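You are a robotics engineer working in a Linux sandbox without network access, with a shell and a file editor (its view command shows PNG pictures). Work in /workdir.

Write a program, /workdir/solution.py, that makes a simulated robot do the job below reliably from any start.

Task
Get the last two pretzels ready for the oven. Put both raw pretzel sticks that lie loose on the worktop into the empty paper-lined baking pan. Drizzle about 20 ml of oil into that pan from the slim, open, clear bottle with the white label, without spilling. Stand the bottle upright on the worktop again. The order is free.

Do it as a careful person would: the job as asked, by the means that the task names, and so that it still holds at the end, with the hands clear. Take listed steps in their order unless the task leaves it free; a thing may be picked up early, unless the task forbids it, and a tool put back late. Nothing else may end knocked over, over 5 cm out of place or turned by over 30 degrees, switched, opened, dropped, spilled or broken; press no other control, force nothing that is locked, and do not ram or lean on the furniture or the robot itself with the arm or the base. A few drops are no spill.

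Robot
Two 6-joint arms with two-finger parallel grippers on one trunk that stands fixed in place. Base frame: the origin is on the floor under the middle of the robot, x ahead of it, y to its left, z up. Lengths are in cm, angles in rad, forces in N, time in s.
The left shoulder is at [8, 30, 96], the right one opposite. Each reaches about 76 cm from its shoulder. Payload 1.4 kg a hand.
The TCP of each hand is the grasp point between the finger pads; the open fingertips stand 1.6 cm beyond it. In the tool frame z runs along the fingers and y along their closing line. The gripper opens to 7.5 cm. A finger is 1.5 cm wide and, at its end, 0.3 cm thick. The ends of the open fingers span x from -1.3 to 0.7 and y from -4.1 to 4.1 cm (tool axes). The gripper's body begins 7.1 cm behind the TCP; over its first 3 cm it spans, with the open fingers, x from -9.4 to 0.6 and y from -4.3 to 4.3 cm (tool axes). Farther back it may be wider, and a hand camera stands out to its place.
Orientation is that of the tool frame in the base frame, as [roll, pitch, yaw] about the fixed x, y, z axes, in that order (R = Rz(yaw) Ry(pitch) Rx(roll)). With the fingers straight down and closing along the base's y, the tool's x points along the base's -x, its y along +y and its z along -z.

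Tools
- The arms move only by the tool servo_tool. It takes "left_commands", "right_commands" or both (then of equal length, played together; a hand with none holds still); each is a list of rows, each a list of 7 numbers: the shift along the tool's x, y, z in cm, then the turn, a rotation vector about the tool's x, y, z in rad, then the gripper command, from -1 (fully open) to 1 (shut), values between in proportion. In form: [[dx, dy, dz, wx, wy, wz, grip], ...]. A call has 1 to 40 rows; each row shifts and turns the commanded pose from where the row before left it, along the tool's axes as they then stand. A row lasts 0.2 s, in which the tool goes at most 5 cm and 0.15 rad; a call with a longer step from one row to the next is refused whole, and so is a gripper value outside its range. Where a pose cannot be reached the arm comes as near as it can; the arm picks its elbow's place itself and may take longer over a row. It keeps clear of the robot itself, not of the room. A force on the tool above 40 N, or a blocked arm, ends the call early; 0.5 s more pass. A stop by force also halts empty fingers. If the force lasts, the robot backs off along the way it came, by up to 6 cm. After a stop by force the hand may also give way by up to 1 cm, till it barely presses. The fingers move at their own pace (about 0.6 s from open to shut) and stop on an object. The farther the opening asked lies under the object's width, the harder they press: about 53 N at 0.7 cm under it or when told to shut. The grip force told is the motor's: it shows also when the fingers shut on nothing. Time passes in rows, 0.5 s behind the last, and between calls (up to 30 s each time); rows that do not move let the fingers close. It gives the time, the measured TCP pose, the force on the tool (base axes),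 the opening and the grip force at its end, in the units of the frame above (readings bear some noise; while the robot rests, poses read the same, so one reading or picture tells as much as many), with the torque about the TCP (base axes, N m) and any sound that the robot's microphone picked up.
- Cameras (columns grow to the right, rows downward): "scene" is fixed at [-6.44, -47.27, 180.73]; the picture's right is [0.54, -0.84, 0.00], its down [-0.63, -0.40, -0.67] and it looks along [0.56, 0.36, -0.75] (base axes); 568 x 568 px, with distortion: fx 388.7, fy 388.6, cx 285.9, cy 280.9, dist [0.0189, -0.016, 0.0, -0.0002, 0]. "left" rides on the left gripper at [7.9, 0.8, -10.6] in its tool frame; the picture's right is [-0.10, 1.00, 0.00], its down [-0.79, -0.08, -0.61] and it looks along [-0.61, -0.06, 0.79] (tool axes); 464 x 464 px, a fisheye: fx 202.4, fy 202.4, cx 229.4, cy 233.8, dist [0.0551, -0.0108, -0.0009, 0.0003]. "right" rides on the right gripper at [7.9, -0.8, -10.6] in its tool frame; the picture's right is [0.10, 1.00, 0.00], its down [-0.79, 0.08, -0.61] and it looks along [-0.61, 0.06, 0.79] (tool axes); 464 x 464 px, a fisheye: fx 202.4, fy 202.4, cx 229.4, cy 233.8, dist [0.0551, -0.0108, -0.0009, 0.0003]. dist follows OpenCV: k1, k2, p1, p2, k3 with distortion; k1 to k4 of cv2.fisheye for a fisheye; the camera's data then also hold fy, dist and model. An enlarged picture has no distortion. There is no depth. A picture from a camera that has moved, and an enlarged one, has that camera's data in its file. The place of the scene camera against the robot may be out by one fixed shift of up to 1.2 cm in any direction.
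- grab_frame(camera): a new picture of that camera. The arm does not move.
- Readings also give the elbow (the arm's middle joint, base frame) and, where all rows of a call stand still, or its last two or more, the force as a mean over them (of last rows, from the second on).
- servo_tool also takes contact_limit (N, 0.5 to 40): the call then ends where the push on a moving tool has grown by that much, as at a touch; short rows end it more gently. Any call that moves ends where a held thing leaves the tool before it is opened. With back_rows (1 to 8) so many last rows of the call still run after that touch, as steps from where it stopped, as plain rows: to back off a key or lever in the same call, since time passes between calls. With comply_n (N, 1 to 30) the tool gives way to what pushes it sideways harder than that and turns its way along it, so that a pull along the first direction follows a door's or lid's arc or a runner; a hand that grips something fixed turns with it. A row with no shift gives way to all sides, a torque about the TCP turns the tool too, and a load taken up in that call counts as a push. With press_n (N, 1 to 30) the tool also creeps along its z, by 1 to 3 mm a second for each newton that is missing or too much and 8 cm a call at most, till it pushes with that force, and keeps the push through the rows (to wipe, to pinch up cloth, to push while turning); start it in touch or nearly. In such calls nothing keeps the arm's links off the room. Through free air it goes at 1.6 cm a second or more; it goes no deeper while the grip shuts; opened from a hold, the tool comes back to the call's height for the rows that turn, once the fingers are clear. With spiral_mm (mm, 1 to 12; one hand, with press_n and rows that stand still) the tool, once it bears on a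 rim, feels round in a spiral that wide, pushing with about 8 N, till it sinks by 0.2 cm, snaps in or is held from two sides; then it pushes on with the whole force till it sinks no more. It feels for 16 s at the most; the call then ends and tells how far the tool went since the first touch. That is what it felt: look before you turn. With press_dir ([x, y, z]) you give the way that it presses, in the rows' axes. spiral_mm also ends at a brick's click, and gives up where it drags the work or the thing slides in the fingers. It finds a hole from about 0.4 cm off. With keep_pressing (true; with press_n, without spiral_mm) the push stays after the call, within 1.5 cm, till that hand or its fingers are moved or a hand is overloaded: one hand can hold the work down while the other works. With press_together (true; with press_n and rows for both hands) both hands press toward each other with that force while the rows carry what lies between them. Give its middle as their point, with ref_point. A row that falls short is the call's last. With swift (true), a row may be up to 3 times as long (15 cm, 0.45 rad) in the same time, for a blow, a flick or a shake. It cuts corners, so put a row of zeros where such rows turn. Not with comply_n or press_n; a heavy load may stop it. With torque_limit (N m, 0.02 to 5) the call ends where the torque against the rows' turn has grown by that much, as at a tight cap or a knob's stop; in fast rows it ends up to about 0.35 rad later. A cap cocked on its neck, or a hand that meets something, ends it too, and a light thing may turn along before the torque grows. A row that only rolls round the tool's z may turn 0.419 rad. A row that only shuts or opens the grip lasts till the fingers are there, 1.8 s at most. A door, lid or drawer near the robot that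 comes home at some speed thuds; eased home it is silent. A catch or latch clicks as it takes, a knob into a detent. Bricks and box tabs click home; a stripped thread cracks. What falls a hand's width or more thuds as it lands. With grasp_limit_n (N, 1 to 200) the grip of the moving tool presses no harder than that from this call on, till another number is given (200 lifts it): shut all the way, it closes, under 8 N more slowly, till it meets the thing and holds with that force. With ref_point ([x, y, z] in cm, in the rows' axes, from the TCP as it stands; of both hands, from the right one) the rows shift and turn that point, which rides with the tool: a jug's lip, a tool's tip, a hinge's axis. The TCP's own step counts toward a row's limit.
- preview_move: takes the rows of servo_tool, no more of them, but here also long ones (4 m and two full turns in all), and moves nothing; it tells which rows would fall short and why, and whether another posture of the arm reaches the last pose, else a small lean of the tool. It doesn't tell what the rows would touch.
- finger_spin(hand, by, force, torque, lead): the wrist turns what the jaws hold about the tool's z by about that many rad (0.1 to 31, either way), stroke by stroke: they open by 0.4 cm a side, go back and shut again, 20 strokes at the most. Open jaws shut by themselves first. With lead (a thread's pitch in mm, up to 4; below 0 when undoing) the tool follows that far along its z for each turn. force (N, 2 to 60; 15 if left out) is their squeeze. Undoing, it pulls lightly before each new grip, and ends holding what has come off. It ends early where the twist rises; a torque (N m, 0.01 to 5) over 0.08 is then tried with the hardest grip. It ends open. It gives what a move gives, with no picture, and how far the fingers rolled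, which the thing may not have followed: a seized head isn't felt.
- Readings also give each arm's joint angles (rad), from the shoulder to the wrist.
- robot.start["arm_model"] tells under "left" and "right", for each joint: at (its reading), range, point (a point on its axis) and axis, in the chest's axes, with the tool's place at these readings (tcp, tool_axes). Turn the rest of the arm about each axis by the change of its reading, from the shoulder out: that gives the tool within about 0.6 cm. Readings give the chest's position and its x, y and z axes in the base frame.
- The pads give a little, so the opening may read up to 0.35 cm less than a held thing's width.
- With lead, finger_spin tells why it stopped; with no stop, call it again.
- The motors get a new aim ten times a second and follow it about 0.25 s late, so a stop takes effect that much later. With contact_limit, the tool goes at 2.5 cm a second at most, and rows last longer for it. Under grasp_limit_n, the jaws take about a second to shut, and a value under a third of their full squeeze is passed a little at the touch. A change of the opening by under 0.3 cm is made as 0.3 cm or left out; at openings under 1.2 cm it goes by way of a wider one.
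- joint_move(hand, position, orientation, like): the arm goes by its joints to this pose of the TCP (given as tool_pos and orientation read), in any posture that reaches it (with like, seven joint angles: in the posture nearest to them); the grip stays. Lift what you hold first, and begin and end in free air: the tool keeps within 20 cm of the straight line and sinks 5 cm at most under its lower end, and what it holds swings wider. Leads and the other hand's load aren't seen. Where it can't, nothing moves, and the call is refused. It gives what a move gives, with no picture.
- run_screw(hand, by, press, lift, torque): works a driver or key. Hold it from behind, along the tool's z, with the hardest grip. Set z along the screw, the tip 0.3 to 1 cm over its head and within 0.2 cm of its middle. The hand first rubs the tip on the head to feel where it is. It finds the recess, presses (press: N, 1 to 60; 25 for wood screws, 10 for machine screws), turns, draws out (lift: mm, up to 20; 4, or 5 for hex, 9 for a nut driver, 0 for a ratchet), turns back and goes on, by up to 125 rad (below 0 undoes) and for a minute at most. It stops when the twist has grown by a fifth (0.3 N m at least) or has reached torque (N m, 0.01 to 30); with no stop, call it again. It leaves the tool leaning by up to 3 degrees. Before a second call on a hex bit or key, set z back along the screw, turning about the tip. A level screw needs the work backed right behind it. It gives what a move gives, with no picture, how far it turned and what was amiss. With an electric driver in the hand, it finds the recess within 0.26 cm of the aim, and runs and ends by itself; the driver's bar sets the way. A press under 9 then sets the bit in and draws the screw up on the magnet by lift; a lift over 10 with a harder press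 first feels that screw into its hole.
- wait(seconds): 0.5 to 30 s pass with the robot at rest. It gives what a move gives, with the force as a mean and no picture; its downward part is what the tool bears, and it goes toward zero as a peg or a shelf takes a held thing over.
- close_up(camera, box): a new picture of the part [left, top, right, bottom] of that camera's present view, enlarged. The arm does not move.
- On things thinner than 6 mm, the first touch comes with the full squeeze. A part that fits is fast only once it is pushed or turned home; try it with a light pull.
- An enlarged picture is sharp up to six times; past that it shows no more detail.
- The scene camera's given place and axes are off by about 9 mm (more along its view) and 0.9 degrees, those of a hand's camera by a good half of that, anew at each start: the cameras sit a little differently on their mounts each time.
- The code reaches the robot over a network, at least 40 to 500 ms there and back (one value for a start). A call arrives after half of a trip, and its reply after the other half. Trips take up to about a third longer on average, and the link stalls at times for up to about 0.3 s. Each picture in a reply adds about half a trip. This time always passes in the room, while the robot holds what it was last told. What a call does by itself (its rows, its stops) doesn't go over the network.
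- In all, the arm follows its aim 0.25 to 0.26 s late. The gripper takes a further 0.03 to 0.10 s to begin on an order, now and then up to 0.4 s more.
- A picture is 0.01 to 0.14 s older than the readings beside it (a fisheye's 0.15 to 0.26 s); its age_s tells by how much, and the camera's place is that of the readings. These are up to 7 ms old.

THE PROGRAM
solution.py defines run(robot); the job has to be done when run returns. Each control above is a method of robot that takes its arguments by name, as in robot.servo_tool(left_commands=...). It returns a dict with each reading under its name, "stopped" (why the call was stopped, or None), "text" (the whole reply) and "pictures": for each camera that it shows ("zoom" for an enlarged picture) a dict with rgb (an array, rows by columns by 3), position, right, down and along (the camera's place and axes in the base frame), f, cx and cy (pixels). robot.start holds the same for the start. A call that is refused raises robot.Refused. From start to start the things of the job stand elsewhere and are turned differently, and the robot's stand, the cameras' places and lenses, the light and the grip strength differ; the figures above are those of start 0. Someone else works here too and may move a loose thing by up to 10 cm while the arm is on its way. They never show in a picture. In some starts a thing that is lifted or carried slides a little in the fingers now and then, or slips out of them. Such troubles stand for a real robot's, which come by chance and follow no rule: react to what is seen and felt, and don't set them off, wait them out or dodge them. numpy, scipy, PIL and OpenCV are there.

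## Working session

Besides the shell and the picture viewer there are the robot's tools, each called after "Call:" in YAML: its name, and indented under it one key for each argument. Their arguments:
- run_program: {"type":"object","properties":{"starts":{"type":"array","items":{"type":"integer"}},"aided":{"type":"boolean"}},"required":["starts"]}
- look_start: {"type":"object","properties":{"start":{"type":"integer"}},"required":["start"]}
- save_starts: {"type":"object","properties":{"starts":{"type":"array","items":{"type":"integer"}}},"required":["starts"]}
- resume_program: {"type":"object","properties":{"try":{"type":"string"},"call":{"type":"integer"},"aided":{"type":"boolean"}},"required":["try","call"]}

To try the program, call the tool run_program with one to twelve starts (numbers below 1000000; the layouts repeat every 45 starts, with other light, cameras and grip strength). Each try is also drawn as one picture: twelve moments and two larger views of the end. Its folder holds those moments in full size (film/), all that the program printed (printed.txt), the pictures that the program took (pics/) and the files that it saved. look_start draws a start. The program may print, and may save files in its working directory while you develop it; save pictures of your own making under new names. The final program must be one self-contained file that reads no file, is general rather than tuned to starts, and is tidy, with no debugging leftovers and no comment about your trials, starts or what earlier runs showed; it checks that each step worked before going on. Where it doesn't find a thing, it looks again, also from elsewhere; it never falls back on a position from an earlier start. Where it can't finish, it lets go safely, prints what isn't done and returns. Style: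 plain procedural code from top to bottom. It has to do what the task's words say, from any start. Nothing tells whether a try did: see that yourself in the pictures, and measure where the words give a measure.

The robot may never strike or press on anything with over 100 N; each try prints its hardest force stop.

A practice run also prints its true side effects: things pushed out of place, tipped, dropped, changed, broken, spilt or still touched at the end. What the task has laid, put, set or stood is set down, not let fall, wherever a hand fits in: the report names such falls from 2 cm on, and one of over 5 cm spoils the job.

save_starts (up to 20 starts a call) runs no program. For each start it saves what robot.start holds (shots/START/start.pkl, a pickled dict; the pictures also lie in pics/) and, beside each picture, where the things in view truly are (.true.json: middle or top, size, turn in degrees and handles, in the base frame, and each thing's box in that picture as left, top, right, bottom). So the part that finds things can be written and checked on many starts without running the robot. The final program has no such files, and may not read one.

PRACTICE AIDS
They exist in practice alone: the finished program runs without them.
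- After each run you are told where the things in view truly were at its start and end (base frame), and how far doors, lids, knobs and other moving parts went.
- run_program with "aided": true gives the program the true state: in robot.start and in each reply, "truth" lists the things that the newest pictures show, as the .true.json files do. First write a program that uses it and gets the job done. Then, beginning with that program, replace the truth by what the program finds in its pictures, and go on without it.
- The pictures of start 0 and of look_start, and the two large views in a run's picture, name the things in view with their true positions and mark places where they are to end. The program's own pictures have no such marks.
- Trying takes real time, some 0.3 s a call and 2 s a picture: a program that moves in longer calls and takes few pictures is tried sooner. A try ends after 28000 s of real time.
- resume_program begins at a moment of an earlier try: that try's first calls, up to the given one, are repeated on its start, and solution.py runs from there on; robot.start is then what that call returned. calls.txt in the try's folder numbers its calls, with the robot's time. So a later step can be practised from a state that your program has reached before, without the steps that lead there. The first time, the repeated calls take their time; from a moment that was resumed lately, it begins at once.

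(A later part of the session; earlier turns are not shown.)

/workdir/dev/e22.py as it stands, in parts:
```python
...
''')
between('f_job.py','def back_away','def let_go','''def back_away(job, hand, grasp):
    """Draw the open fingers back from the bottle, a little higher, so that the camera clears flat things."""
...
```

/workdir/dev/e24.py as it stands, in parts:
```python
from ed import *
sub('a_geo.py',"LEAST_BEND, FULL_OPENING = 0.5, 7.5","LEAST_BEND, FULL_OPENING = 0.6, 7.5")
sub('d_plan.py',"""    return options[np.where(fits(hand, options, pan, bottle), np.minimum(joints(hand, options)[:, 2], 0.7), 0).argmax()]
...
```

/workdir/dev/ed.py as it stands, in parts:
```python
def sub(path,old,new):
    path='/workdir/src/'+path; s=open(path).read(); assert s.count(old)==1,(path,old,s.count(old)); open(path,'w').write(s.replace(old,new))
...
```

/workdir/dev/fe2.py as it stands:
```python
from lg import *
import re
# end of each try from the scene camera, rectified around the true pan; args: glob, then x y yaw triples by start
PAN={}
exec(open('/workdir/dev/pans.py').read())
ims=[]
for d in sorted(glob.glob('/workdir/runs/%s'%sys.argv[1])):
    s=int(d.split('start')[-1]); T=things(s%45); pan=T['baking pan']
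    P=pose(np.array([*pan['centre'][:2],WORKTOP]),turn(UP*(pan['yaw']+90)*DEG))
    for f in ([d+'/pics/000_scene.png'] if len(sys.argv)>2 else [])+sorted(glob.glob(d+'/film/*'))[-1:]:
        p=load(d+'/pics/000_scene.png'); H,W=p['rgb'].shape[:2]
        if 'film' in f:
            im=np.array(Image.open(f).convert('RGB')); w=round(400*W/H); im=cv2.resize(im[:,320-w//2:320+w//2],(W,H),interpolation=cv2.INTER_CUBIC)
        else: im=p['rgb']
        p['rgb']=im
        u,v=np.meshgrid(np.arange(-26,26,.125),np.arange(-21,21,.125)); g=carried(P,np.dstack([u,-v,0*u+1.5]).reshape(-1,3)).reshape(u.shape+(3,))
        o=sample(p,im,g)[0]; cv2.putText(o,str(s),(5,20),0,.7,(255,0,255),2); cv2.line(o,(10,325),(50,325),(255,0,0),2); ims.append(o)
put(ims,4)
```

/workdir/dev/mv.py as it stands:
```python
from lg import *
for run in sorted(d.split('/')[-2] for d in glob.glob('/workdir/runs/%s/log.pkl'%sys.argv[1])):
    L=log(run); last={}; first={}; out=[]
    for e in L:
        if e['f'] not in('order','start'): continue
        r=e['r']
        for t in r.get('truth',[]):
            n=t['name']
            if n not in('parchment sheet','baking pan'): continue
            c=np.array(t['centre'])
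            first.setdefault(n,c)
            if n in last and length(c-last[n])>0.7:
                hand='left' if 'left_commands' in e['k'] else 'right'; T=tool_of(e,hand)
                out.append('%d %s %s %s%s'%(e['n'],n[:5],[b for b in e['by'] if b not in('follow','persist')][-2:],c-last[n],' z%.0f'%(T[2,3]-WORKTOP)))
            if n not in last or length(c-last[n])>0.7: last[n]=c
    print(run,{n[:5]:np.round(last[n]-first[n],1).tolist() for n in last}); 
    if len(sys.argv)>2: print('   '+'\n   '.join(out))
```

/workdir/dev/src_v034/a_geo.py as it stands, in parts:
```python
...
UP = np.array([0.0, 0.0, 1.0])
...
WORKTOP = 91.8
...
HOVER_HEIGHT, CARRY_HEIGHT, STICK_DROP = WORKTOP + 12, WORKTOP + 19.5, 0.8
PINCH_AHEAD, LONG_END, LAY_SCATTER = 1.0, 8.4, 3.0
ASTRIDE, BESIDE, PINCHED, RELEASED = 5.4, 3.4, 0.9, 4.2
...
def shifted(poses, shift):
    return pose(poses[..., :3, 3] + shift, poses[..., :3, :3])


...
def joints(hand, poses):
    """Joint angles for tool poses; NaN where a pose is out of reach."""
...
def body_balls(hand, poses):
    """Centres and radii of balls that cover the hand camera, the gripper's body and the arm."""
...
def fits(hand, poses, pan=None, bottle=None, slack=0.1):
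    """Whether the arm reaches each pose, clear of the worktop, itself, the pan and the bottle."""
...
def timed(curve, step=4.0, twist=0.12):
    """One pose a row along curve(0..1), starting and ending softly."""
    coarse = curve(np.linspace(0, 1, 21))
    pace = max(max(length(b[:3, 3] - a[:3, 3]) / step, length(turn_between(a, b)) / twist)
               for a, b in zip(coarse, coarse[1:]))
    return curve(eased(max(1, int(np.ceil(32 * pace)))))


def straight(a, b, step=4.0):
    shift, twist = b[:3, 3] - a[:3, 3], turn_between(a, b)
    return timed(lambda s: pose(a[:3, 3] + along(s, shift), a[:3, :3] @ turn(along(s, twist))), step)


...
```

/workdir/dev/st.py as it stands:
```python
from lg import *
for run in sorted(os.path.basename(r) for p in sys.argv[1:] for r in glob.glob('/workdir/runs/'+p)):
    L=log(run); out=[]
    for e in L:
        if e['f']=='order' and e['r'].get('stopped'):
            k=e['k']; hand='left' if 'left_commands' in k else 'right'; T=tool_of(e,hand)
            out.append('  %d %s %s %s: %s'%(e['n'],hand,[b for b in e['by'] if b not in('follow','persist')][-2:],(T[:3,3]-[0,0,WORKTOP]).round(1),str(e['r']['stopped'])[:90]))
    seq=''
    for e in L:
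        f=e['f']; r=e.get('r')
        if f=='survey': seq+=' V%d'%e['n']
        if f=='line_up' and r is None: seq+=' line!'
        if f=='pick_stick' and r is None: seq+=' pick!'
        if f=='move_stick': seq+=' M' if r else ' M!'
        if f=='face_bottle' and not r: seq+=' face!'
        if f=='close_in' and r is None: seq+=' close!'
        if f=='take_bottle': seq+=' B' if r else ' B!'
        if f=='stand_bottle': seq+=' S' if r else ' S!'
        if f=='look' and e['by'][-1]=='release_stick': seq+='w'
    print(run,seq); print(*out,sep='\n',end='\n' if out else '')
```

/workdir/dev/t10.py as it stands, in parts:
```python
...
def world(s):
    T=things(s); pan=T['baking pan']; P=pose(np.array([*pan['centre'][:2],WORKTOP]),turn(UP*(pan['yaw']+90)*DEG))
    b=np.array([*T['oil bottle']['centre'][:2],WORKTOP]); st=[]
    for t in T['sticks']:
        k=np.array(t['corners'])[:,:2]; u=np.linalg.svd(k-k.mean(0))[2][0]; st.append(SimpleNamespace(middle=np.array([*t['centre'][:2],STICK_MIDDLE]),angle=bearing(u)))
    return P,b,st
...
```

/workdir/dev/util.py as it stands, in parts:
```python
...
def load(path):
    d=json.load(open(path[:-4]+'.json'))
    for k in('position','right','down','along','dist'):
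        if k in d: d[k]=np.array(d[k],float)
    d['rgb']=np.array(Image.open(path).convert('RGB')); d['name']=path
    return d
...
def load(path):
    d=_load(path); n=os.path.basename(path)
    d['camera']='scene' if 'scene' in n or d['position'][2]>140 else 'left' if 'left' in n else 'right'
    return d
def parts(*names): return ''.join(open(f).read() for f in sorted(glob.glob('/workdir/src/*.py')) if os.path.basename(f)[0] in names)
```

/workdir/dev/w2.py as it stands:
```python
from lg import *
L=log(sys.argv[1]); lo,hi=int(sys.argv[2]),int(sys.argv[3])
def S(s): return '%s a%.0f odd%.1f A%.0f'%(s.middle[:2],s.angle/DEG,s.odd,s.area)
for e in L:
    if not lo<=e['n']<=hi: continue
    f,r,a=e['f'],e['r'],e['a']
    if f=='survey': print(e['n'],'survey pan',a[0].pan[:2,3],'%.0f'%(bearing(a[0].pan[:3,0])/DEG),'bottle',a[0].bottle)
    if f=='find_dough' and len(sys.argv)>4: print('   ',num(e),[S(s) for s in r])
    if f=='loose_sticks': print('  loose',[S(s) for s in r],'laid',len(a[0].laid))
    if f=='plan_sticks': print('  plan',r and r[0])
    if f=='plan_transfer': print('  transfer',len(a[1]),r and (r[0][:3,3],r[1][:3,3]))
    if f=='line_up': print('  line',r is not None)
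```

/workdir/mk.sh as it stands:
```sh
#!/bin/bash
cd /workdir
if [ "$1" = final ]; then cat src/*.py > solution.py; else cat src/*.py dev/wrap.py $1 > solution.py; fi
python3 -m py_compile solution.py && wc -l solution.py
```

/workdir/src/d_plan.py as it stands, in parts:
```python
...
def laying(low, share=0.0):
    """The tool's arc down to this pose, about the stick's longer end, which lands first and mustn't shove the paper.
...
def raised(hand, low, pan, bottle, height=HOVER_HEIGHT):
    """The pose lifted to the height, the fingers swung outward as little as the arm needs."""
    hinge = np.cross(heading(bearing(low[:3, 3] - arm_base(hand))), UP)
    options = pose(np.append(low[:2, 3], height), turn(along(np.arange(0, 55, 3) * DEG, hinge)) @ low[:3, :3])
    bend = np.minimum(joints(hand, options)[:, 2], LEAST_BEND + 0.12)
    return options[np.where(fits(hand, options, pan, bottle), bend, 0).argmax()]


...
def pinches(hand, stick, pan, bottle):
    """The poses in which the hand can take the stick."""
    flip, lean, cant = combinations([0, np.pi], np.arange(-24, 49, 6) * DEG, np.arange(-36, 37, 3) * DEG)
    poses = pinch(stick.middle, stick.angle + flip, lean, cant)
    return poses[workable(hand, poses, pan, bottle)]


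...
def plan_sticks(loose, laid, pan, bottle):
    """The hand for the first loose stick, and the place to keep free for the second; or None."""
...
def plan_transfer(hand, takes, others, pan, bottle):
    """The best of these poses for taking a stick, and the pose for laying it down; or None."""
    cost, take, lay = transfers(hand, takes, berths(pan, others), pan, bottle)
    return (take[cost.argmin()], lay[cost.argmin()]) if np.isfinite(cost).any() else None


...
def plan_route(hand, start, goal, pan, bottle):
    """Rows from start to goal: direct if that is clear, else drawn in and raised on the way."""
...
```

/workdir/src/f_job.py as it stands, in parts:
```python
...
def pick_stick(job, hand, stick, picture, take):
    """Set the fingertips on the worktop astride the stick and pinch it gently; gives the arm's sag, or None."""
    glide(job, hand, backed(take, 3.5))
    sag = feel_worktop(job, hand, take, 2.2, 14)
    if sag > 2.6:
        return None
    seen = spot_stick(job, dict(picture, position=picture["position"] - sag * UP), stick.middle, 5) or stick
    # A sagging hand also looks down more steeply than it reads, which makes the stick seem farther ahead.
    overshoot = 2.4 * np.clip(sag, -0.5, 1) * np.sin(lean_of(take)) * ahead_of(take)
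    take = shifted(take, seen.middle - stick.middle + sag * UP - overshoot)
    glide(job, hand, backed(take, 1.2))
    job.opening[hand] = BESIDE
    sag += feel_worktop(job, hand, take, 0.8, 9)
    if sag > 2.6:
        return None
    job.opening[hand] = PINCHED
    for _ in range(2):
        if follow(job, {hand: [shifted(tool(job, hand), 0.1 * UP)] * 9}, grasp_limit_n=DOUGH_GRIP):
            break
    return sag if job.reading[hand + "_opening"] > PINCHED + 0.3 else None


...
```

Call:
run_program:
  starts: [254,321,164,67,108,180,120,344,327,354]
  aided: true

```text
start 254: the program ran to its end; ended at 199 s after 114 calls; force stops 0; side effects: none; picture: runs/035_start254/film.png
truly, at the start (base frame, cm): pretzel stick middle [49.2, 15.9, 92.8]; baking pan middle [61.0, -13.0, 92.7], turned -90.0 degrees; pretzel stick middle [58.7, 13.7, 92.9]; oil bottle middle [49.2, -35.0, 102.1], turned -23.0 degrees; worktop top [74.0, -64.0, 91.8], turned -90.0 degrees; gap cover strip middle [65.1, 30.2, 91.2], turned -90.0 degrees; parchment sheet middle [61.6, -12.4, 92.7], its own corners [[41.3, 0.9, 94.0], [41.5, -25.8, 93.9], [81.7, -25.9, 94.0], [81.7, 0.9, 94.6]], 99% lying open; cutlery drawer middle [62.5, -42.2, 77.0], slid to 0.0 (shut 0.0, open 40.0); oil bottle cap middle [57.0, -55.0, 92.5], turned -90.0 degrees; utensil drawer middle [62.4, 5.6, 77.0], slid to 0.0 (shut 0.0, open 40.0)
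truly, at the end (base frame, cm): pretzel stick middle [60.1, -17.3, 93.6]; baking pan middle [61.0, -13.0, 92.7], turned -90.0 degrees; pretzel stick middle [56.2, -5.5, 93.6]; oil bottle middle [50.5, -35.2, 102.1], turned -23.0 degrees; worktop top [74.0, -64.0, 91.8], turned -90.0 degrees
truly, parts that move: cutlery drawer slides from 0 (shut) to 400 (open) mm: 0 at the start, 0 to 0 on the way, 0 at the end; utensil drawer slides from 0 (shut) to 400 (open) mm: 0 at the start, 0 to 0 on the way, 0 at the end; corn starch box flap turns from 0 (shut) to 170 (open) degrees: 100 at the start, 100 to 100 on the way, 100 at the end; baking soda box flap turns from 0 (shut) to 170 (open) degrees: 84 at the start, 84 to 84 on the way, 84 at the end; right front burner knob turns from 0 (shut) to 290 (open) degrees: 0 at the start, 0 to 0 on the way, 0 at the end
Sticks laid in the pan: 2. Oil poured: 20.0 ml.
real 584 s

start 321: the program ran to its end; ended at 259 s after 160 calls; force stops 0; side effects: none; picture: runs/035_start321/film.png
truly, at the start (base frame, cm): pretzel stick middle [49.2, 15.9, 92.8]; baking pan middle [61.0, -13.0, 92.7], turned -90.0 degrees; pretzel stick middle [58.7, 13.7, 92.9]; oil bottle middle [44.9, -33.0, 102.1], turned -19.0 degrees; worktop top [74.0, -64.0, 91.8], turned -90.0 degrees; parchment sheet middle [61.6, -12.4, 92.7], its own corners [[41.3, 0.9, 94.0], [41.5, -25.8, 93.9], [81.7, -25.9, 94.0], [81.7, 0.9, 94.6]], 99% lying open; gap cover strip middle [65.1, 30.2, 91.2], turned -90.0 degrees; cutlery drawer middle [62.5, -42.2, 77.0], slid to 0.0 (shut 0.0, open 40.0); utensil drawer middle [62.4, 5.6, 77.0], slid to 0.0 (shut 0.0, open 40.0); oil bottle cap middle [57.0, -55.0, 92.5], turned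 -90.0 degrees
truly, at the end (base frame, cm): pretzel stick middle [63.8, -13.0, 93.9]; baking pan middle [61.0, -13.0, 92.7], turned -90.0 degrees; pretzel stick middle [53.4, -12.8, 93.4]; oil bottle middle [46.3, -32.9, 102.1], turned -18.0 degrees; worktop top [74.0, -64.0, 91.8], turned -90.0 degrees
truly, parts that move: cutlery drawer slides from 0 (shut) to 400 (open) mm: 0 at the start, 0 to 0 on the way, 0 at the end; utensil drawer slides from 0 (shut) to 400 (open) mm: 0 at the start, 0 to 0 on the way, 0 at the end; corn starch box flap turns from 0 (shut) to 170 (open) degrees: 100 at the start, 100 to 100 on the way, 100 at the end; baking soda box flap turns from 0 (shut) to 170 (open) degrees: 84 at the start, 84 to 84 on the way, 84 at the end
Sticks laid in the pan: 2. Oil poured: 20.0 ml.
real 701 s

start 164: the program ran to its end; ended at 192 s after 112 calls; force stops 0; side effects: none; picture: runs/035_start164/film.png
truly, at the start (base frame, cm): pretzel stick middle [49.2, 15.9, 92.8]; baking pan middle [61.0, -13.0, 92.7], turned -90.0 degrees; pretzel stick middle [58.7, 13.7, 92.9]; oil bottle middle [49.2, -35.0, 102.1], turned -23.0 degrees; worktop top [74.0, -64.0, 91.8], turned -90.0 degrees; gap cover strip middle [65.1, 30.2, 91.2], turned -90.0 degrees; parchment sheet middle [61.6, -12.4, 92.7], its own corners [[41.3, 0.9, 94.0], [41.5, -25.8, 93.9], [81.7, -25.9, 94.0], [81.7, 0.9, 94.6]], 99% lying open; cutlery drawer middle [62.5, -42.2, 77.0], slid to 0.0 (shut 0.0, open 40.0); oil bottle cap middle [57.0, -55.0, 92.5], turned -90.0 degrees; utensil drawer middle [62.4, 5.6, 77.0], slid to 0.0 (shut 0.0, open 40.0)
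truly, at the end (base frame, cm): pretzel stick middle [62.1, -17.5, 93.6]; baking pan middle [61.0, -13.0, 92.7], turned -90.0 degrees; pretzel stick middle [46.0, -14.6, 93.4]; oil bottle middle [50.8, -35.0, 102.1], turned -28.0 degrees; worktop top [74.0, -64.0, 91.8], turned -90.0 degrees
truly, parts that move: cutlery drawer slides from 0 (shut) to 400 (open) mm: 0 at the start, 0 to 0 on the way, 0 at the end; utensil drawer slides from 0 (shut) to 400 (open) mm: 0 at the start, 0 to 0 on the way, 0 at the end; corn starch box flap turns from 0 (shut) to 170 (open) degrees: 100 at the start, 100 to 100 on the way, 100 at the end; baking soda box flap turns from 0 (shut) to 170 (open) degrees: 84 at the start, 84 to 84 on the way, 84 at the end; right front burner knob turns from 0 (shut) to 290 (open) degrees: 0 at the start, 0 to 0 on the way, 0 at the end
Sticks laid in the pan: 2. Oil poured: 20.0 ml.
real 583 s

start 67: the program ran to its end; ended at 197 s after 119 calls; force stops 0; side effects: none; picture: runs/035_start67/film.png
truly, at the start (base frame, cm): pretzel stick middle [39.2, 25.9, 92.8]; baking pan middle [47.2, -6.7, 92.7], turned 94.0 degrees; pretzel stick middle [48.7, 23.7, 92.9]; oil bottle middle [42.0, -29.0, 102.1], turned -120.0 degrees; worktop top [64.0, -54.0, 91.8], turned -90.0 degrees; oil bottle cap middle [47.0, -45.0, 92.5], turned -90.0 degrees; gap cover strip middle [55.1, 40.2, 91.2], turned -90.0 degrees; utensil drawer middle [52.4, 15.6, 77.0], slid to 0.0 (shut 0.0, open 40.0); pastry brush middle [60.0, -47.0, 92.4], turned -86.0 degrees; cutlery drawer middle [52.5, -32.2, 77.0], slid to 0.0 (shut 0.0, open 40.0); parchment sheet middle [46.7, -7.3, 92.7], its own corners [[67.9, -19.1, 94.0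], [65.6, 7.5, 94.0], [25.7, 4.6, 94.0], [27.5, -22.1, 94.6]], 100% lying open
truly, at the end (base frame, cm): pretzel stick middle [38.9, -8.1, 93.3]; baking pan middle [47.2, -6.7, 92.7], turned 94.0 degrees; pretzel stick middle [53.6, -4.7, 93.4]; oil bottle middle [43.4, -29.0, 102.1], turned -120.0 degrees; worktop top [64.0, -54.0, 91.8], turned -90.0 degrees; oil bottle cap middle [47.0, -45.0, 92.5], turned -90.0 degrees; parchment sheet middle [47.2, -7.8, 93.0], its own corners [[69.5, -17.1, 95.0], [64.8, 8.8, 93.8], [25.4, 1.8, 94.5], [29.7, -24.6, 95.0]], 98% lying open; gap cover strip middle [55.1, 40.2, 91.2], turned -90.0 degrees
truly, parts that move: utensil drawer slides from 0 (shut) to 400 (open) mm: 0 at the start, 0 to 0 on the way, 0 at the end; cutlery drawer slides from 0 (shut) to 400 (open) mm: 0 at the start, 0 to 0 on the way, 0 at the end; corn starch box flap turns from 0 (shut) to 170 (open) degrees: 100 at the start, 100 to 100 on the way, 100 at the end; baking soda box flap turns from 0 (shut) to 170 (open) degrees: 84 at the start, 84 to 84 on the way, 84 at the end
Sticks laid in the pan: 2. Oil poured: 20.0 ml.
real 605 s

start 108: the program ran to its end; ended at 236 s after 155 calls; force stops 0; side effects: none; picture: runs/035_start108/film.png
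truly, at the start (base frame, cm): pretzel stick middle [49.2, 5.9, 92.8]; baking pan middle [61.0, -23.0, 92.7], turned -90.0 degrees; pretzel stick middle [58.7, 3.7, 92.9]; oil bottle middle [45.9, -48.6, 102.1], turned 176.0 degrees; parchment sheet middle [61.6, -22.4, 92.7], its own corners [[41.3, -9.1, 94.0], [41.5, -35.8, 93.9], [81.7, -35.9, 94.0], [81.7, -9.1, 94.6]], 99% lying open; gap cover strip middle [65.1, 20.2, 91.2], turned -90.0 degrees; cutlery drawer middle [62.5, -52.2, 77.0], slid to 0.0 (shut 0.0, open 40.0); utensil drawer middle [62.4, -4.4, 77.0], slid to 0.0 (shut 0.0, open 40.0); oven door middle [39.9, 59.6, 57.2], turned to -0.0 degrees (shut 0.0, open 88.0); oil bottle cap middle [57.0, -65.0, 92.5], turned -90.0 degrees
truly, at the end (base frame, cm): pretzel stick middle [60.6, -17.9, 93.4]; baking pan middle [61.0, -23.0, 92.7], turned -90.0 degrees; pretzel stick middle [58.8, -33.1, 93.5]; oil bottle middle [47.7, -49.7, 102.1], turned -171.0 degrees; worktop top [74.0, -74.0, 91.8], turned -90.0 degrees; parchment sheet middle [61.4, -21.6, 93.1], its own corners [[39.2, -11.9, 94.8], [43.9, -38.2, 94.3], [83.5, -31.2, 94.1], [78.6, -5.0, 96.3]], 98% lying open
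truly, parts that move: cutlery drawer slides from 0 (shut) to 400 (open) mm: 0 at the start, 0 to 0 on the way, 0 at the end; utensil drawer slides from 0 (shut) to 400 (open) mm: 0 at the start, 0 to 0 on the way, 0 at the end; oven door turns from 0 (shut) to 88 (open) degrees: -0 at the start, -0 to -0 on the way, -0 at the end; corn starch box flap turns from 0 (shut) to 170 (open) degrees: 100 at the start, 100 to 100 on the way, 100 at the end; baking soda box flap turns from 0 (shut) to 170 (open) degrees: 84 at the start, 84 to 84 on the way, 84 at the end; right front burner knob turns from 0 (shut) to 290 (open) degrees: 0 at the start, 0 to 0 on the way, 0 at the end
Sticks laid in the pan: 2. Oil poured: 20.0 ml.
real 667 s

start 180: the program ran to its end; ended at 203 s after 115 calls; force stops 0; side effects: none; picture: runs/035_start180/film.png
truly, at the start (base frame, cm): pretzel stick middle [49.2, 5.9, 92.8]; baking pan middle [58.0, -24.7, 92.7], turned 0.0 degrees; pretzel stick middle [58.7, 3.7, 92.9]; oil bottle middle [56.6, -57.0, 102.1], turned 109.0 degrees; parchment sheet middle [57.4, -24.1, 92.7], its own corners [[44.1, -44.4, 94.0], [70.9, -44.1, 93.9], [70.8, -4.0, 94.0], [44.0, -4.0, 94.6]], 99% lying open; gap cover strip middle [65.1, 20.2, 91.2], turned -90.0 degrees; cutlery drawer middle [62.5, -52.2, 77.0], slid to 0.0 (shut 0.0, open 40.0); utensil drawer middle [62.4, -4.4, 77.0], slid to 0.0 (shut 0.0, open 40.0); oil bottle cap middle [57.0, -65.0, 92.5], turned -90.0 degrees; oven door middle [39.9, 59.6, 57.2], turned to -0.0 degrees (shut 0.0, open 88.0)
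truly, at the end (base frame, cm): pretzel stick middle [58.6, -19.5, 93.5]; baking pan middle [58.0, -24.7, 92.7], turned 0.0 degrees; pretzel stick middle [59.3, -37.4, 93.6]; oil bottle middle [57.8, -57.7, 102.1], turned 108.0 degrees; worktop top [74.0, -74.0, 91.8], turned -90.0 degrees; parchment sheet middle [58.6, -23.2, 92.8], its own corners [[44.8, -43.2, 93.2], [71.3, -43.6, 93.7], [72.4, -3.2, 94.2], [45.7, -3.8, 95.8]], 99% lying open
truly, parts that move: cutlery drawer slides from 0 (shut) to 400 (open) mm: 0 at the start, 0 to 0 on the way, 0 at the end; utensil drawer slides from 0 (shut) to 400 (open) mm: 0 at the start, 0 to 0 on the way, 0 at the end; oven door turns from 0 (shut) to 88 (open) degrees: -0 at the start, -0 to -0 on the way, -0 at the end; corn starch box flap turns from 0 (shut) to 170 (open) degrees: 100 at the start, 100 to 100 on the way, 100 at the end; baking soda box flap turns from 0 (shut) to 170 (open) degrees: 84 at the start, 84 to 84 on the way, 84 at the end; right front burner knob turns from 0 (shut) to 290 (open) degrees: 0 at the start, 0 to 0 on the way, 0 at the end
Sticks laid in the pan: 2. Oil poured: 20.0 ml.
real 582 s

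start 120: the program ran to its end; ended at 165 s after 116 calls; force stops 0; side effects: none; picture: runs/035_start120/film.png
truly, at the start (base frame, cm): pretzel stick middle [49.2, 5.9, 92.8]; baking pan middle [55.5, -24.9, 92.7], turned 90.0 degrees; pretzel stick middle [58.7, 3.7, 92.9]; oil bottle middle [47.6, -49.6, 102.1], turned -139.0 degrees; worktop top [74.0, -74.0, 91.8], turned -90.0 degrees; gap cover strip middle [65.1, 20.2, 91.2], turned -90.0 degrees; parchment sheet middle [54.9, -25.5, 92.7], its own corners [[75.2, -38.8, 93.9], [75.0, -12.1, 93.9], [34.9, -12.0, 94.0], [34.7, -38.7, 94.6]], 99% lying open; oil bottle cap middle [57.0, -65.0, 92.5], turned -90.0 degrees
truly, at the end (base frame, cm): pretzel stick middle [65.1, -34.0, 93.7]; baking pan middle [55.5, -24.9, 92.7], turned 90.0 degrees; pretzel stick middle [54.3, -21.1, 93.4]; oil bottle middle [48.8, -50.1, 102.1], turned -137.0 degrees; worktop top [74.0, -74.0, 91.8], turned -90.0 degrees; hood light switch middle [58.6, 39.1, 151.4], turned to 10.0 degrees (shut -10.0, open 10.0); parchment sheet middle [63.9, -23.2, 93.3], its own corners [[83.8, -35.4, 98.3], [83.5, -9.0, 95.1], [43.0, -11.0, 93.8], [44.3, -37.7, 92.7]], 98% lying open
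truly, parts that move: utensil drawer slides from 0 (shut) to 400 (open) mm: 0 at the start, 0 to 0 on the way, 0 at the end; baking soda box flap turns from 0 (shut) to 170 (open) degrees: 84 at the start, 84 to 84 on the way, 84 at the end; right front burner knob turns from 0 (shut) to 290 (open) degrees: 0 at the start, 0 to 0 on the way, 0 at the end; corn starch box flap turns from 0 (shut) to 170 (open) degrees: 100 at the start, 100 to 100 on the way, 100 at the end; cutlery drawer slides from 0 (shut) to 400 (open) mm: 0 at the start, 0 to 0 on the way, 0 at the end; hood light switch turns from -10 (shut) to 10 (open) degrees: 10 at the start, 10 to 10 on the way, 10 at the end
Sticks laid in the pan: 2. Oil poured: 20.0 ml.
real 559 s

start 344: the program ran to its end; ended at 167 s after 110 calls; force stops 0; side effects: none; picture: runs/035_start344/film.png
truly, at the start (base frame, cm): pretzel stick middle [49.2, 15.9, 92.8]; baking pan middle [61.0, -13.0, 92.7], turned -90.0 degrees; pretzel stick middle [58.7, 13.7, 92.9]; oil bottle middle [49.2, -35.0, 102.1], turned -23.0 degrees; worktop top [74.0, -64.0, 91.8], turned -90.0 degrees; gap cover strip middle [65.1, 30.2, 91.2], turned -90.0 degrees; parchment sheet middle [61.6, -12.4, 92.7], its own corners [[41.3, 0.9, 94.0], [41.5, -25.8, 93.9], [81.7, -25.9, 94.0], [81.7, 0.9, 94.6]], 99% lying open; cutlery drawer middle [62.5, -42.2, 77.0], slid to 0.0 (shut 0.0, open 40.0); oil bottle cap middle [57.0, -55.0, 92.5], turned -90.0 degrees; utensil drawer middle [62.4, 5.6, 77.0], slid to 0.0 (shut 0.0, open 40.0)
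truly, at the end (base frame, cm): pretzel stick middle [59.2, -20.0, 93.6]; baking pan middle [61.0, -13.0, 92.7], turned -90.0 degrees; pretzel stick middle [57.7, -3.5, 93.6]; oil bottle middle [50.3, -35.0, 102.1], turned -23.0 degrees; worktop top [74.0, -64.0, 91.8], turned -90.0 degrees
truly, parts that move: cutlery drawer slides from 0 (shut) to 400 (open) mm: 0 at the start, 0 to 0 on the way, 0 at the end; utensil drawer slides from 0 (shut) to 400 (open) mm: 0 at the start, 0 to 0 on the way, 0 at the end; corn starch box flap turns from 0 (shut) to 170 (open) degrees: 100 at the start, 100 to 100 on the way, 100 at the end; baking soda box flap turns from 0 (shut) to 170 (open) degrees: 84 at the start, 84 to 84 on the way, 84 at the end; right front burner knob turns from 0 (shut) to 290 (open) degrees: 0 at the start, 0 to 0 on the way, 0 at the end
Sticks laid in the pan: 2. Oil poured: 20.0 ml.
real 517 s

start 327: the program ran to its end; ended at 186 s after 117 calls; force stops 0; side effects: none; picture: runs/035_start327/film.png
truly, at the start (base frame, cm): pretzel stick middle [44.2, 20.9, 92.8]; baking pan middle [56.0, -8.0, 92.7], turned -90.0 degrees; pretzel stick middle [53.7, 18.7, 92.9]; oil bottle middle [56.5, -37.5, 102.1], turned -86.0 degrees; worktop top [69.0, -59.0, 91.8], turned -90.0 degrees; oil bottle cap middle [52.0, -50.0, 92.5], turned -90.0 degrees; cutlery drawer middle [57.5, -37.2, 77.0], slid to 0.0 (shut 0.0, open 40.0); gap cover strip middle [60.1, 35.2, 91.2], turned -90.0 degrees; utensil drawer middle [57.4, 10.6, 77.0], slid to 0.0 (shut 0.0, open 40.0); pastry brush middle [65.0, -52.0, 92.4], turned -86.0 degrees; parchment sheet middle [56.6, -7.4, 92.7], its own corners [[36.3, 5.9, 94.0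], [36.5, -20.8, 93.9], [76.7, -20.9, 94.0], [76.7, 5.9, 94.6]], 99% lying open; ramekin middle [71.0, -35.0, 94.1], turned -90.0 degrees
truly, at the end (base frame, cm): pretzel stick middle [56.7, 0.2, 93.6]; baking pan middle [56.0, -8.0, 92.7], turned -90.0 degrees; pretzel stick middle [50.4, -6.8, 93.4]; oil bottle middle [57.5, -37.6, 102.1], turned -86.0 degrees; worktop top [69.0, -59.0, 91.8], turned -90.0 degrees; oil bottle cap middle [52.0, -50.0, 92.5], turned -90.0 degrees; gap cover strip middle [60.1, 35.2, 91.2], turned -90.0 degrees; parchment sheet middle [55.9, -7.6, 92.7], its own corners [[35.6, 5.5, 94.5], [35.9, -21.2, 94.0], [76.1, -20.8, 93.9], [75.9, 6.0, 94.2]], 100% lying open
truly, parts that move: cutlery drawer slides from 0 (shut) to 400 (open) mm: 0 at the start, 0 to 0 on the way, 0 at the end; utensil drawer slides from 0 (shut) to 400 (open) mm: 0 at the start, 0 to 0 on the way, 0 at the end; right front burner knob turns from 0 (shut) to 290 (open) degrees: 0 at the start, 0 to 0 on the way, 0 at the end; baking soda box flap turns from 0 (shut) to 170 (open) degrees: 84 at the start, 84 to 84 on the way, 84 at the end; corn starch box flap turns from 0 (shut) to 170 (open) degrees: 100 at the start, 100 to 100 on the way, 100 at the end
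Sticks laid in the pan: 2. Oil poured: 20.0 ml.
real 579 s

start 354: the program ran to its end; ended at 167 s after 110 calls; force stops 0; side effects: none; picture: runs/035_start354/film.png
truly, at the start (base frame, cm): pretzel stick middle [49.2, 10.9, 92.8]; baking pan middle [57.1, -19.3, 92.7], turned -72.0 degrees; pretzel stick middle [58.7, 8.7, 92.9]; oil bottle middle [47.6, -52.8, 102.1], turned 150.0 degrees; parchment sheet middle [57.5, -18.6, 92.7], its own corners [[34.0, -12.2, 94.0], [42.6, -37.5, 93.9], [80.7, -25.1, 94.0], [72.5, 0.4, 94.6]], 100% lying open; gap cover strip middle [65.1, 25.2, 91.2], turned -90.0 degrees; oil bottle cap middle [57.0, -60.0, 92.5], turned -90.0 degrees; cutlery drawer middle [62.5, -47.2, 77.0], slid to 0.0 (shut 0.0, open 40.0); utensil drawer middle [62.4, 0.6, 77.0], slid to 0.0 (shut 0.0, open 40.0)
truly, at the end (base frame, cm): pretzel stick middle [63.4, -22.4, 93.4]; baking pan middle [57.1, -19.3, 92.7], turned -72.0 degrees; pretzel stick middle [49.5, -14.2, 93.6]; oil bottle middle [48.9, -53.4, 102.1], turned 150.0 degrees; worktop top [74.0, -69.0, 91.8], turned -90.0 degrees; parchment sheet middle [58.0, -18.5, 92.7], its own corners [[34.6, -12.0, 94.0], [42.9, -37.4, 93.7], [81.1, -25.2, 94.2], [73.0, 0.3, 94.8]], 100% lying open
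truly, parts that move: cutlery drawer slides from 0 (shut) to 400 (open) mm: 0 at the start, 0 to 0 on the way, 0 at the end; utensil drawer slides from 0 (shut) to 400 (open) mm: 0 at the start, 0 to 0 on the way, 0 at the end; corn starch box flap turns from 0 (shut) to 170 (open) degrees: 100 at the start, 100 to 100 on the way, 100 at the end; baking soda box flap turns from 0 (shut) to 170 (open) degrees: 84 at the start, 84 to 84 on the way, 84 at the end
Sticks laid in the pan: 2. Oil poured: 20.0 ml.
real 558 s
```

```bash
cd /workdir/dev; python3 mv.py '035*' v 2>&1 | cut -c1-150 | head -60; python3 z3.py >/dev/null; python3 - <<'E'
import numpy as np
R=np.load('/tmp/R2.npy')
for r in R[R[:,0]==35]: print('%03d %4d L%2d k%d %s s%d g%5.1f sag%4.1f d%3.0f l%4.0f c%4.0f paper %5.1f %5.1f off %5.1f op%.1f'%(r[0],r[1],r[1]%45,r[2],'rl'[int(r[3])],*r[4:]))
E
python3 fe2.py '035*'
```

```text
035_start108 {'bakin': [0.0, 0.0, 0.0], 'parch': [-0.1, 0.8, 0.5]}
   27 parch ['move_stick', 'put_down'] [-1.5 -0.4  0.1] z4
   59 parch ['move_stick', 'put_down'] [1.4 1.2 0.4] z6
035_start120 {'bakin': [0.0, 0.0, 0.0], 'parch': [8.9, 2.3, 0.8]}
   26 parch ['move_stick', 'put_down'] [8.1 1.1 0.5] z5
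   59 parch ['move_stick', 'put_down'] [0.8 1.2 0.3] z5
035_start164 {'bakin': [0.0, 0.0, 0.0], 'parch': [-0.7, 2.3, 0.4]}
   27 parch ['move_stick', 'put_down'] [-0.7  2.3  0.4] z4
035_start180 {'bakin': [0.0, 0.0, 0.0], 'parch': [1.2, 1.0, 0.1]}
   26 parch ['move_stick', 'put_down'] [1.2 1.  0.1] z5
035_start254 {'bakin': [0.0, 0.0, 0.0], 'parch': [-0.4, 2.9, 0.7]}
   26 parch ['move_stick', 'put_down'] [0.3 2.6 0.3] z4
   57 parch ['put_down', 'glide'] [-0.7  0.3  0.4] z4
035_start321 {'bakin': [0.0, 0.0, 0.0], 'parch': [-0.7, 0.1, 0.0]}
   59 parch ['release_stick', 'set_opening'] [-0.7  0.1  0. ] z5
035_start327 {'bakin': [0.0, 0.0, 0.0], 'parch': [-0.7, -0.2, 0.0]}
   26 parch ['move_stick', 'put_down'] [-0.7 -0.2  0. ] z6
035_start344 {'bakin': [0.0, 0.0, 0.0], 'parch': [-1.1, 0.6, 0.1]}
   24 parch ['move_stick', 'put_down'] [-1.1  0.6  0.1] z4
035_start354 {'bakin': [0.0, 0.0, 0.0], 'parch': [0.0, 0.0, 0.0]}
   
035_start67 {'bakin': [0.0, 0.0, 0.0], 'parch': [0.9, -0.9, 0.2]}
   25 parch ['move_stick', 'put_down'] [-1.1 -1.1  0.3] z4
   27 parch ['release_stick', 'glide'] [ 1.1  0.1 -0.2] z9
   28 parch ['put_down', 'release_stick'] [0.9 0.1 0.1] z11
035  108 L18 k1 r s0 g  1.8 sag 0.8 d 57 l  42 c -12 paper  -1.6  -0.0 off  -0.8 op1.6
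035  108 L18 k2 r s1 g  0.2 sag 0.9 d 62 l  36 c -33 paper   1.3   1.2 off   1.2 op1.2
035  120 L30 k1 r s1 g  0.1 sag 0.9 d 62 l  48 c -27 paper   8.1  -0.9 off   1.7 op1.3
035  120 L30 k2 r s0 g  0.3 sag 0.8 d 56 l  42 c -15 paper   0.7   1.3 off   1.3 op1.3
035  164 L29 k1 r s0 g  1.4 sag-0.0 d 63 l  36 c -33 paper   0.0   2.4 off  -0.3 op1.2
035  164 L29 k2 l s1 g  0.3 sag-0.4 d 55 l  30 c  12 paper  -0.1   0.4 off   1.3 op1.5
035  180 L 0 k1 r s0 g  0.9 sag 0.7 d 57 l  36 c -15 paper   1.4   0.6 off  -0.3 op1.4
035  180 L 0 k2 r s1 g  0.0 sag 1.0 d 62 l  36 c -33 paper  -0.0  -0.1 off   0.1 op1.3
035  254 L29 k1 r s0 g  0.7 sag-0.0 d 63 l  36 c -33 paper   1.0   2.4 off   0.3 op1.4
035  254 L29 k2 l s1 g  2.0 sag-0.5 d 56 l  36 c  18 paper  -0.7   0.3 off  -1.6 op1.3
035  321 L 6 k1 r s0 g  1.4 sag-0.5 d 64 l  36 c -30 paper   0.0   0.0 off   2.0 op0.8
035  321 L 6 k2 l s1 g  0.8 sag 0.5 d 56 l  42 c  15 paper  -0.3  -0.7 off  -0.3 op1.5
035  321 L 6 k3 r s1 g  4.2 sag-0.8 d 61 l   0 c  33 paper  -0.1   0.0 off  -1.5 op1.5
035  327 L12 k1 l s1 g  1.4 sag 0.7 d 50 l  36 c   6 paper  -0.2  -0.7 off  -1.4 op1.4
035  327 L12 k2 l s0 g  0.4 sag 0.7 d 40 l  36 c   0 paper   0.0   0.0 off  -0.2 op1.6
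035  344 L29 k1 r s0 g  1.5 sag-0.1 d 64 l  36 c -30 paper  -0.9   0.9 off  -1.0 op1.3
035  344 L29 k2 l s1 g  1.3 sag-0.5 d 56 l  42 c  15 paper   0.2  -0.0 off  -1.1 op1.4
035  354 L39 k1 r s0 g  0.9 sag-0.3 d 60 l  48 c -15 paper   0.5  -0.1 off   0.1 op1.4
035  354 L39 k2 l s1 g  1.2 sag 0.1 d 58 l  36 c  21 paper   0.0   0.1 off  -0.5 op1.5
035   67 L22 k1 l s0 g  0.8 sag 0.1 d 34 l  18 c   0 paper   1.1   0.6 off  -0.7 op1.8
035   67 L22 k2 l s1 g  0.1 sag 0.3 d 44 l  36 c   0 paper  -0.6   0.0 off   0.7 op1.4
```

View /tmp/m.png

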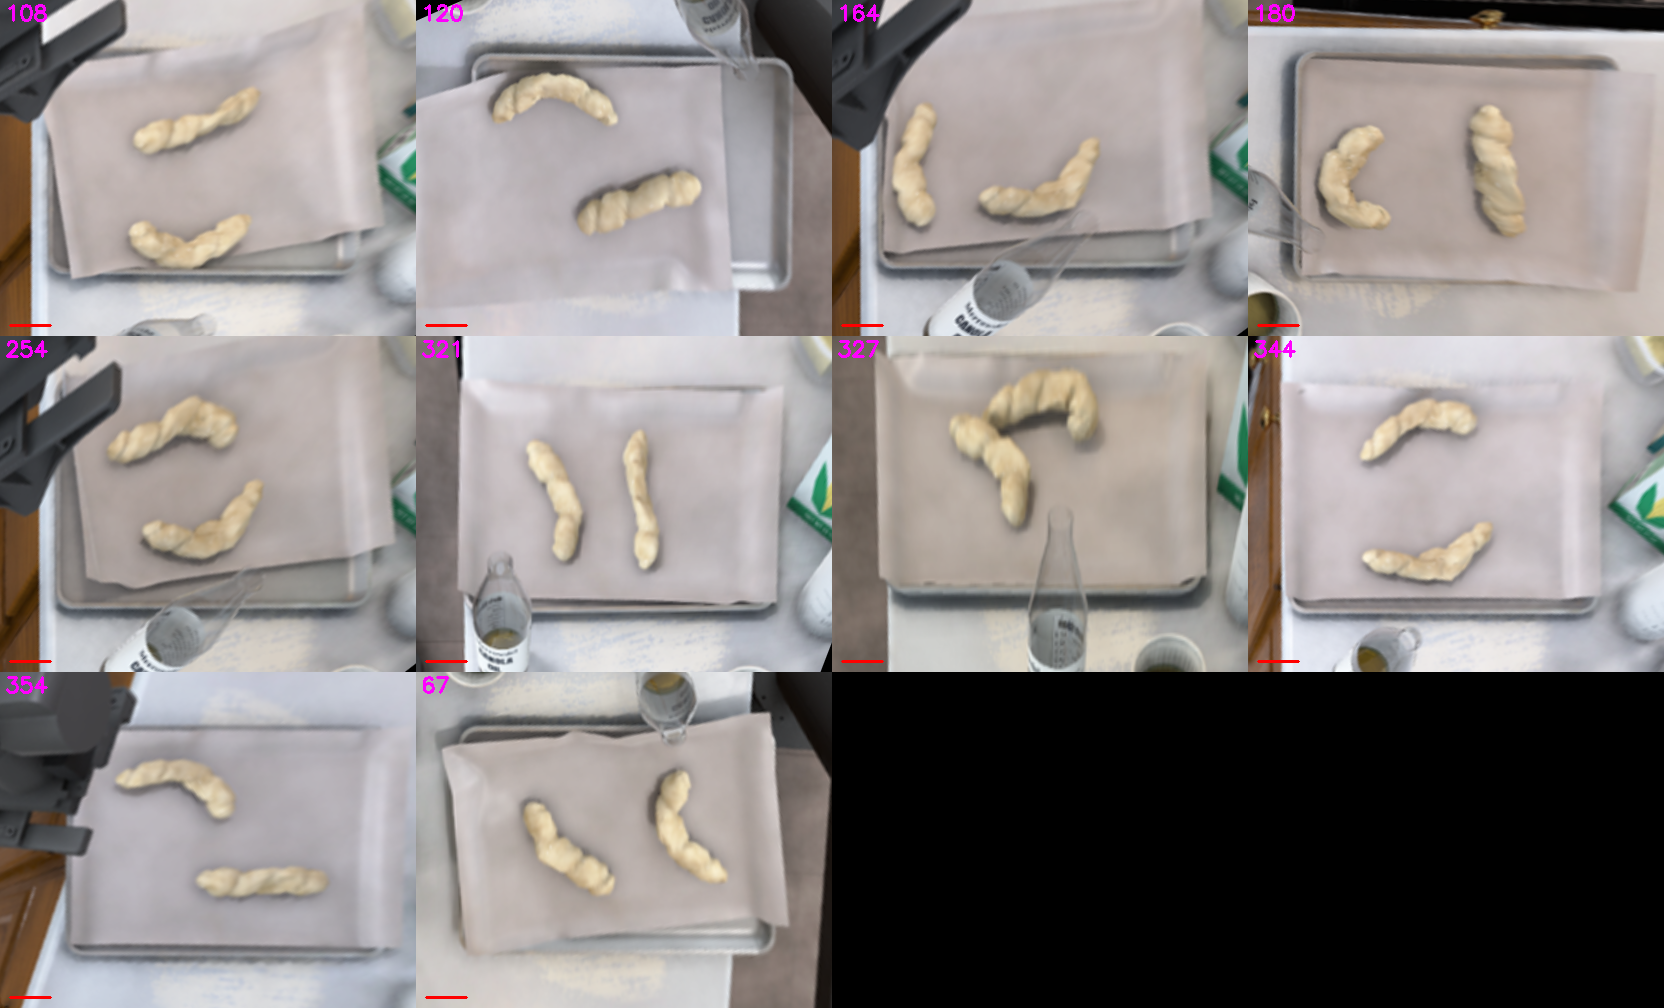

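```bash
cd /workdir/dev && python3 - <<'E'
from ed import *
sub('f_job.py','overshoot = 2.4 * np.clip','overshoot = 1.2 * np.clip')
sub('a_geo.py','PINCH_AHEAD, LONG_END, LAY_SCATTER = 1.0, 8.4, 3.0','PINCH_AHEAD, LONG_END, LAY_SCATTER = 1.7, 9.0, 3.0')
E
python3 st.py '035_start321' | cut -c1-900; python3 w2.py 035_start321 0 110 2>&1 | cut -c1-200 | head -30
(python3 k13.py 0 > /tmp/a.txt 2>&1 &) ; python3 k13.py 1 > /tmp/b.txt 2>&1; sleep 8; cat /tmp/a.txt /tmp/b.txt | cut -c1-130
```

```text
035_start321  V5w M! V36w M V69w M V99 V103 close! B S
  21 right ['carry_stick', 'ferry'] [55.1  4.8 17.2]: stopped in row 17 (right hand): the held thing left the tool; the commanded pose is now th
5 survey pan [ 62.4 -13.1] 3 bottle None
  loose ['[51.5 14.3] a100 odd0.4 A46', '[61.1 12.6] a-88 odd0.7 A44'] laid 0
  plan right
  transfer 6 (array([50.8, 14.2, 94.3]), array([ 60.2, -16. ,  93.6]))
  line True
36 survey pan [ 62.2 -13.6] 2 bottle [ 45.5 -33.8  91.8]
  loose ['[58.4 10.5] a-97 odd4.4 A89'] laid 0
  plan left
  transfer 114 (array([58.1, 10.3, 94. ]), array([ 51. , -14. ,  94.2]))
  transfer 114 (array([59.1, 12.6, 93.9]), array([ 51. , -14. ,  94.2]))
  line True
69 survey pan [ 62.2 -13.6] 2 bottle [ 45.3 -33.7  91.8]
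  loose ['[56.1  7.5] a114 odd1.6 A44'] laid 1
  plan right
  transfer 15 (array([55.8,  6.3, 94.2]), array([ 63.2, -14.7,  94.2]))
  line True
99 survey pan [ 62.2 -13.6] 2 bottle [ 45.7 -33.9  91.8]
  loose [] laid 2
103 survey pan [ 62.2 -13.6] 2 bottle [ 45.7 -33.9  91.8]
0  | r l36>34 c-12>-3 e0.80 sw21,25 g30 | r l36>34 c-27>-3 e0.80 sw21,25 g12 right d58
6  | r l36>39 c-27>-2 e0.76 sw21,25 g30 | l l42>40 c12>-20 e0.81 sw24,25 g8 right d39
10  | r l36>34 c-21>-1 e0.90 sw18,25 g30 | l l30>25 c6>24 e0.91 sw24,25 g9 right d52
14  | r l42>39 c-9>1 e0.80 sw21,25 g30 | r l48>39 c-21>-2 e0.81 sw21,25 g10 right d60
18  | r l42>39 c-9>-0 e0.80 sw21,25 g30 BAD1 | r l36>34 c-27>-3 e0.80 sw21,25 g9 right d44
30  | r l42>39 c-9>-2 e0.80 sw21,25 g30 | r l36>34 c-27>-3 e0.80 sw21,25 g11 right d46
42  | r l30>28 c-6>-6 e0.92 sw24,25 g30 | r l36>34 c-18>-1 e0.83 sw21,25 g9 right d54
5  | r l42>39 c-9>-0 e0.80 sw21,25 g30 BAD1 | r l36>34 c-27>-3 e0.80 sw21,25 g9 right d52
7  | r l42>39 c-9>3 e0.80 sw21,25 g30 | r l48>39 c-21>-4 e0.81 sw21,25 g9 right d52
19  | l l6>4 c0>8 e1.82 sw21,30 g30 | l l6>6 c0>18 e1.35 sw24,31 g8 right d73
27  | r l42>39 c-9>-0 e0.80 sw21,25 g30 BAD1 | r l36>34 c-27>-3 e0.80 sw21,25 g9 right d62
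29  | r l36>39 c-27>-2 e0.76 sw21,25 g30 | l l42>40 c12>-20 e0.81 sw24,25 g8 right d44
39  | r l48>39 c-12>-1 e0.79 sw21,25 g30 | r l36>33 c-33>-7 e0.75 sw21,25 g9 right d48
```

```bash
cd /workdir/dev && cat > k15.py <<'E'
import sys; sys.path.insert(0,'/workdir/dev')
from t10 import *
exec(parts('e','f'))
np.set_printoptions(precision=2,suppress=True,linewidth=200)
P,b,st=world(18)
h,kept=plan_sticks(st,[],P,b); G,D=plan_transfer(h,pinches(h,st[0],P,b),kept,P,b)
A,B=raised(h,G,P,b,CARRY_HEIGHT),raised(h,laying(D),P,b,CARRY_HEIGHT); ro=plan_route(h,A,B,P,b); D=shifted(D,.8*UP)
for n,w in (('up',straight(G,A)),('route',ro),('down',straight(B,laying(D))),('arc',timed(lambda s:laying(D,s),2.))):
    ok=fits(h,w,P,b,.02); print(n,len(w),np.where(~ok)[0],fits(h,w,None,None,.02).all())
    for p in w[~ok]:
        bl,r=body_balls(h,p); print(joints(h,p),(bl[:,2]-r-WORKTOP).min(),p[:3,3])
E
python3 k15.py
```

```text
up 8 [0] True
[ 0.6   0.87  0.81  0.97  0.61 -1.08] 3.417066748208782 [48.89  6.97 94.42]
route 24 [] True
down 4 [] True
arc 8 [] True
```

```bash
cd /workdir && cat > dev/sticksonly.py <<'E'

def pour_oil(job): job.poured, job.bottle_seen = 20, True
E
./mk.sh dev/sticksonly.py
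```

```text
1653 solution.py
```

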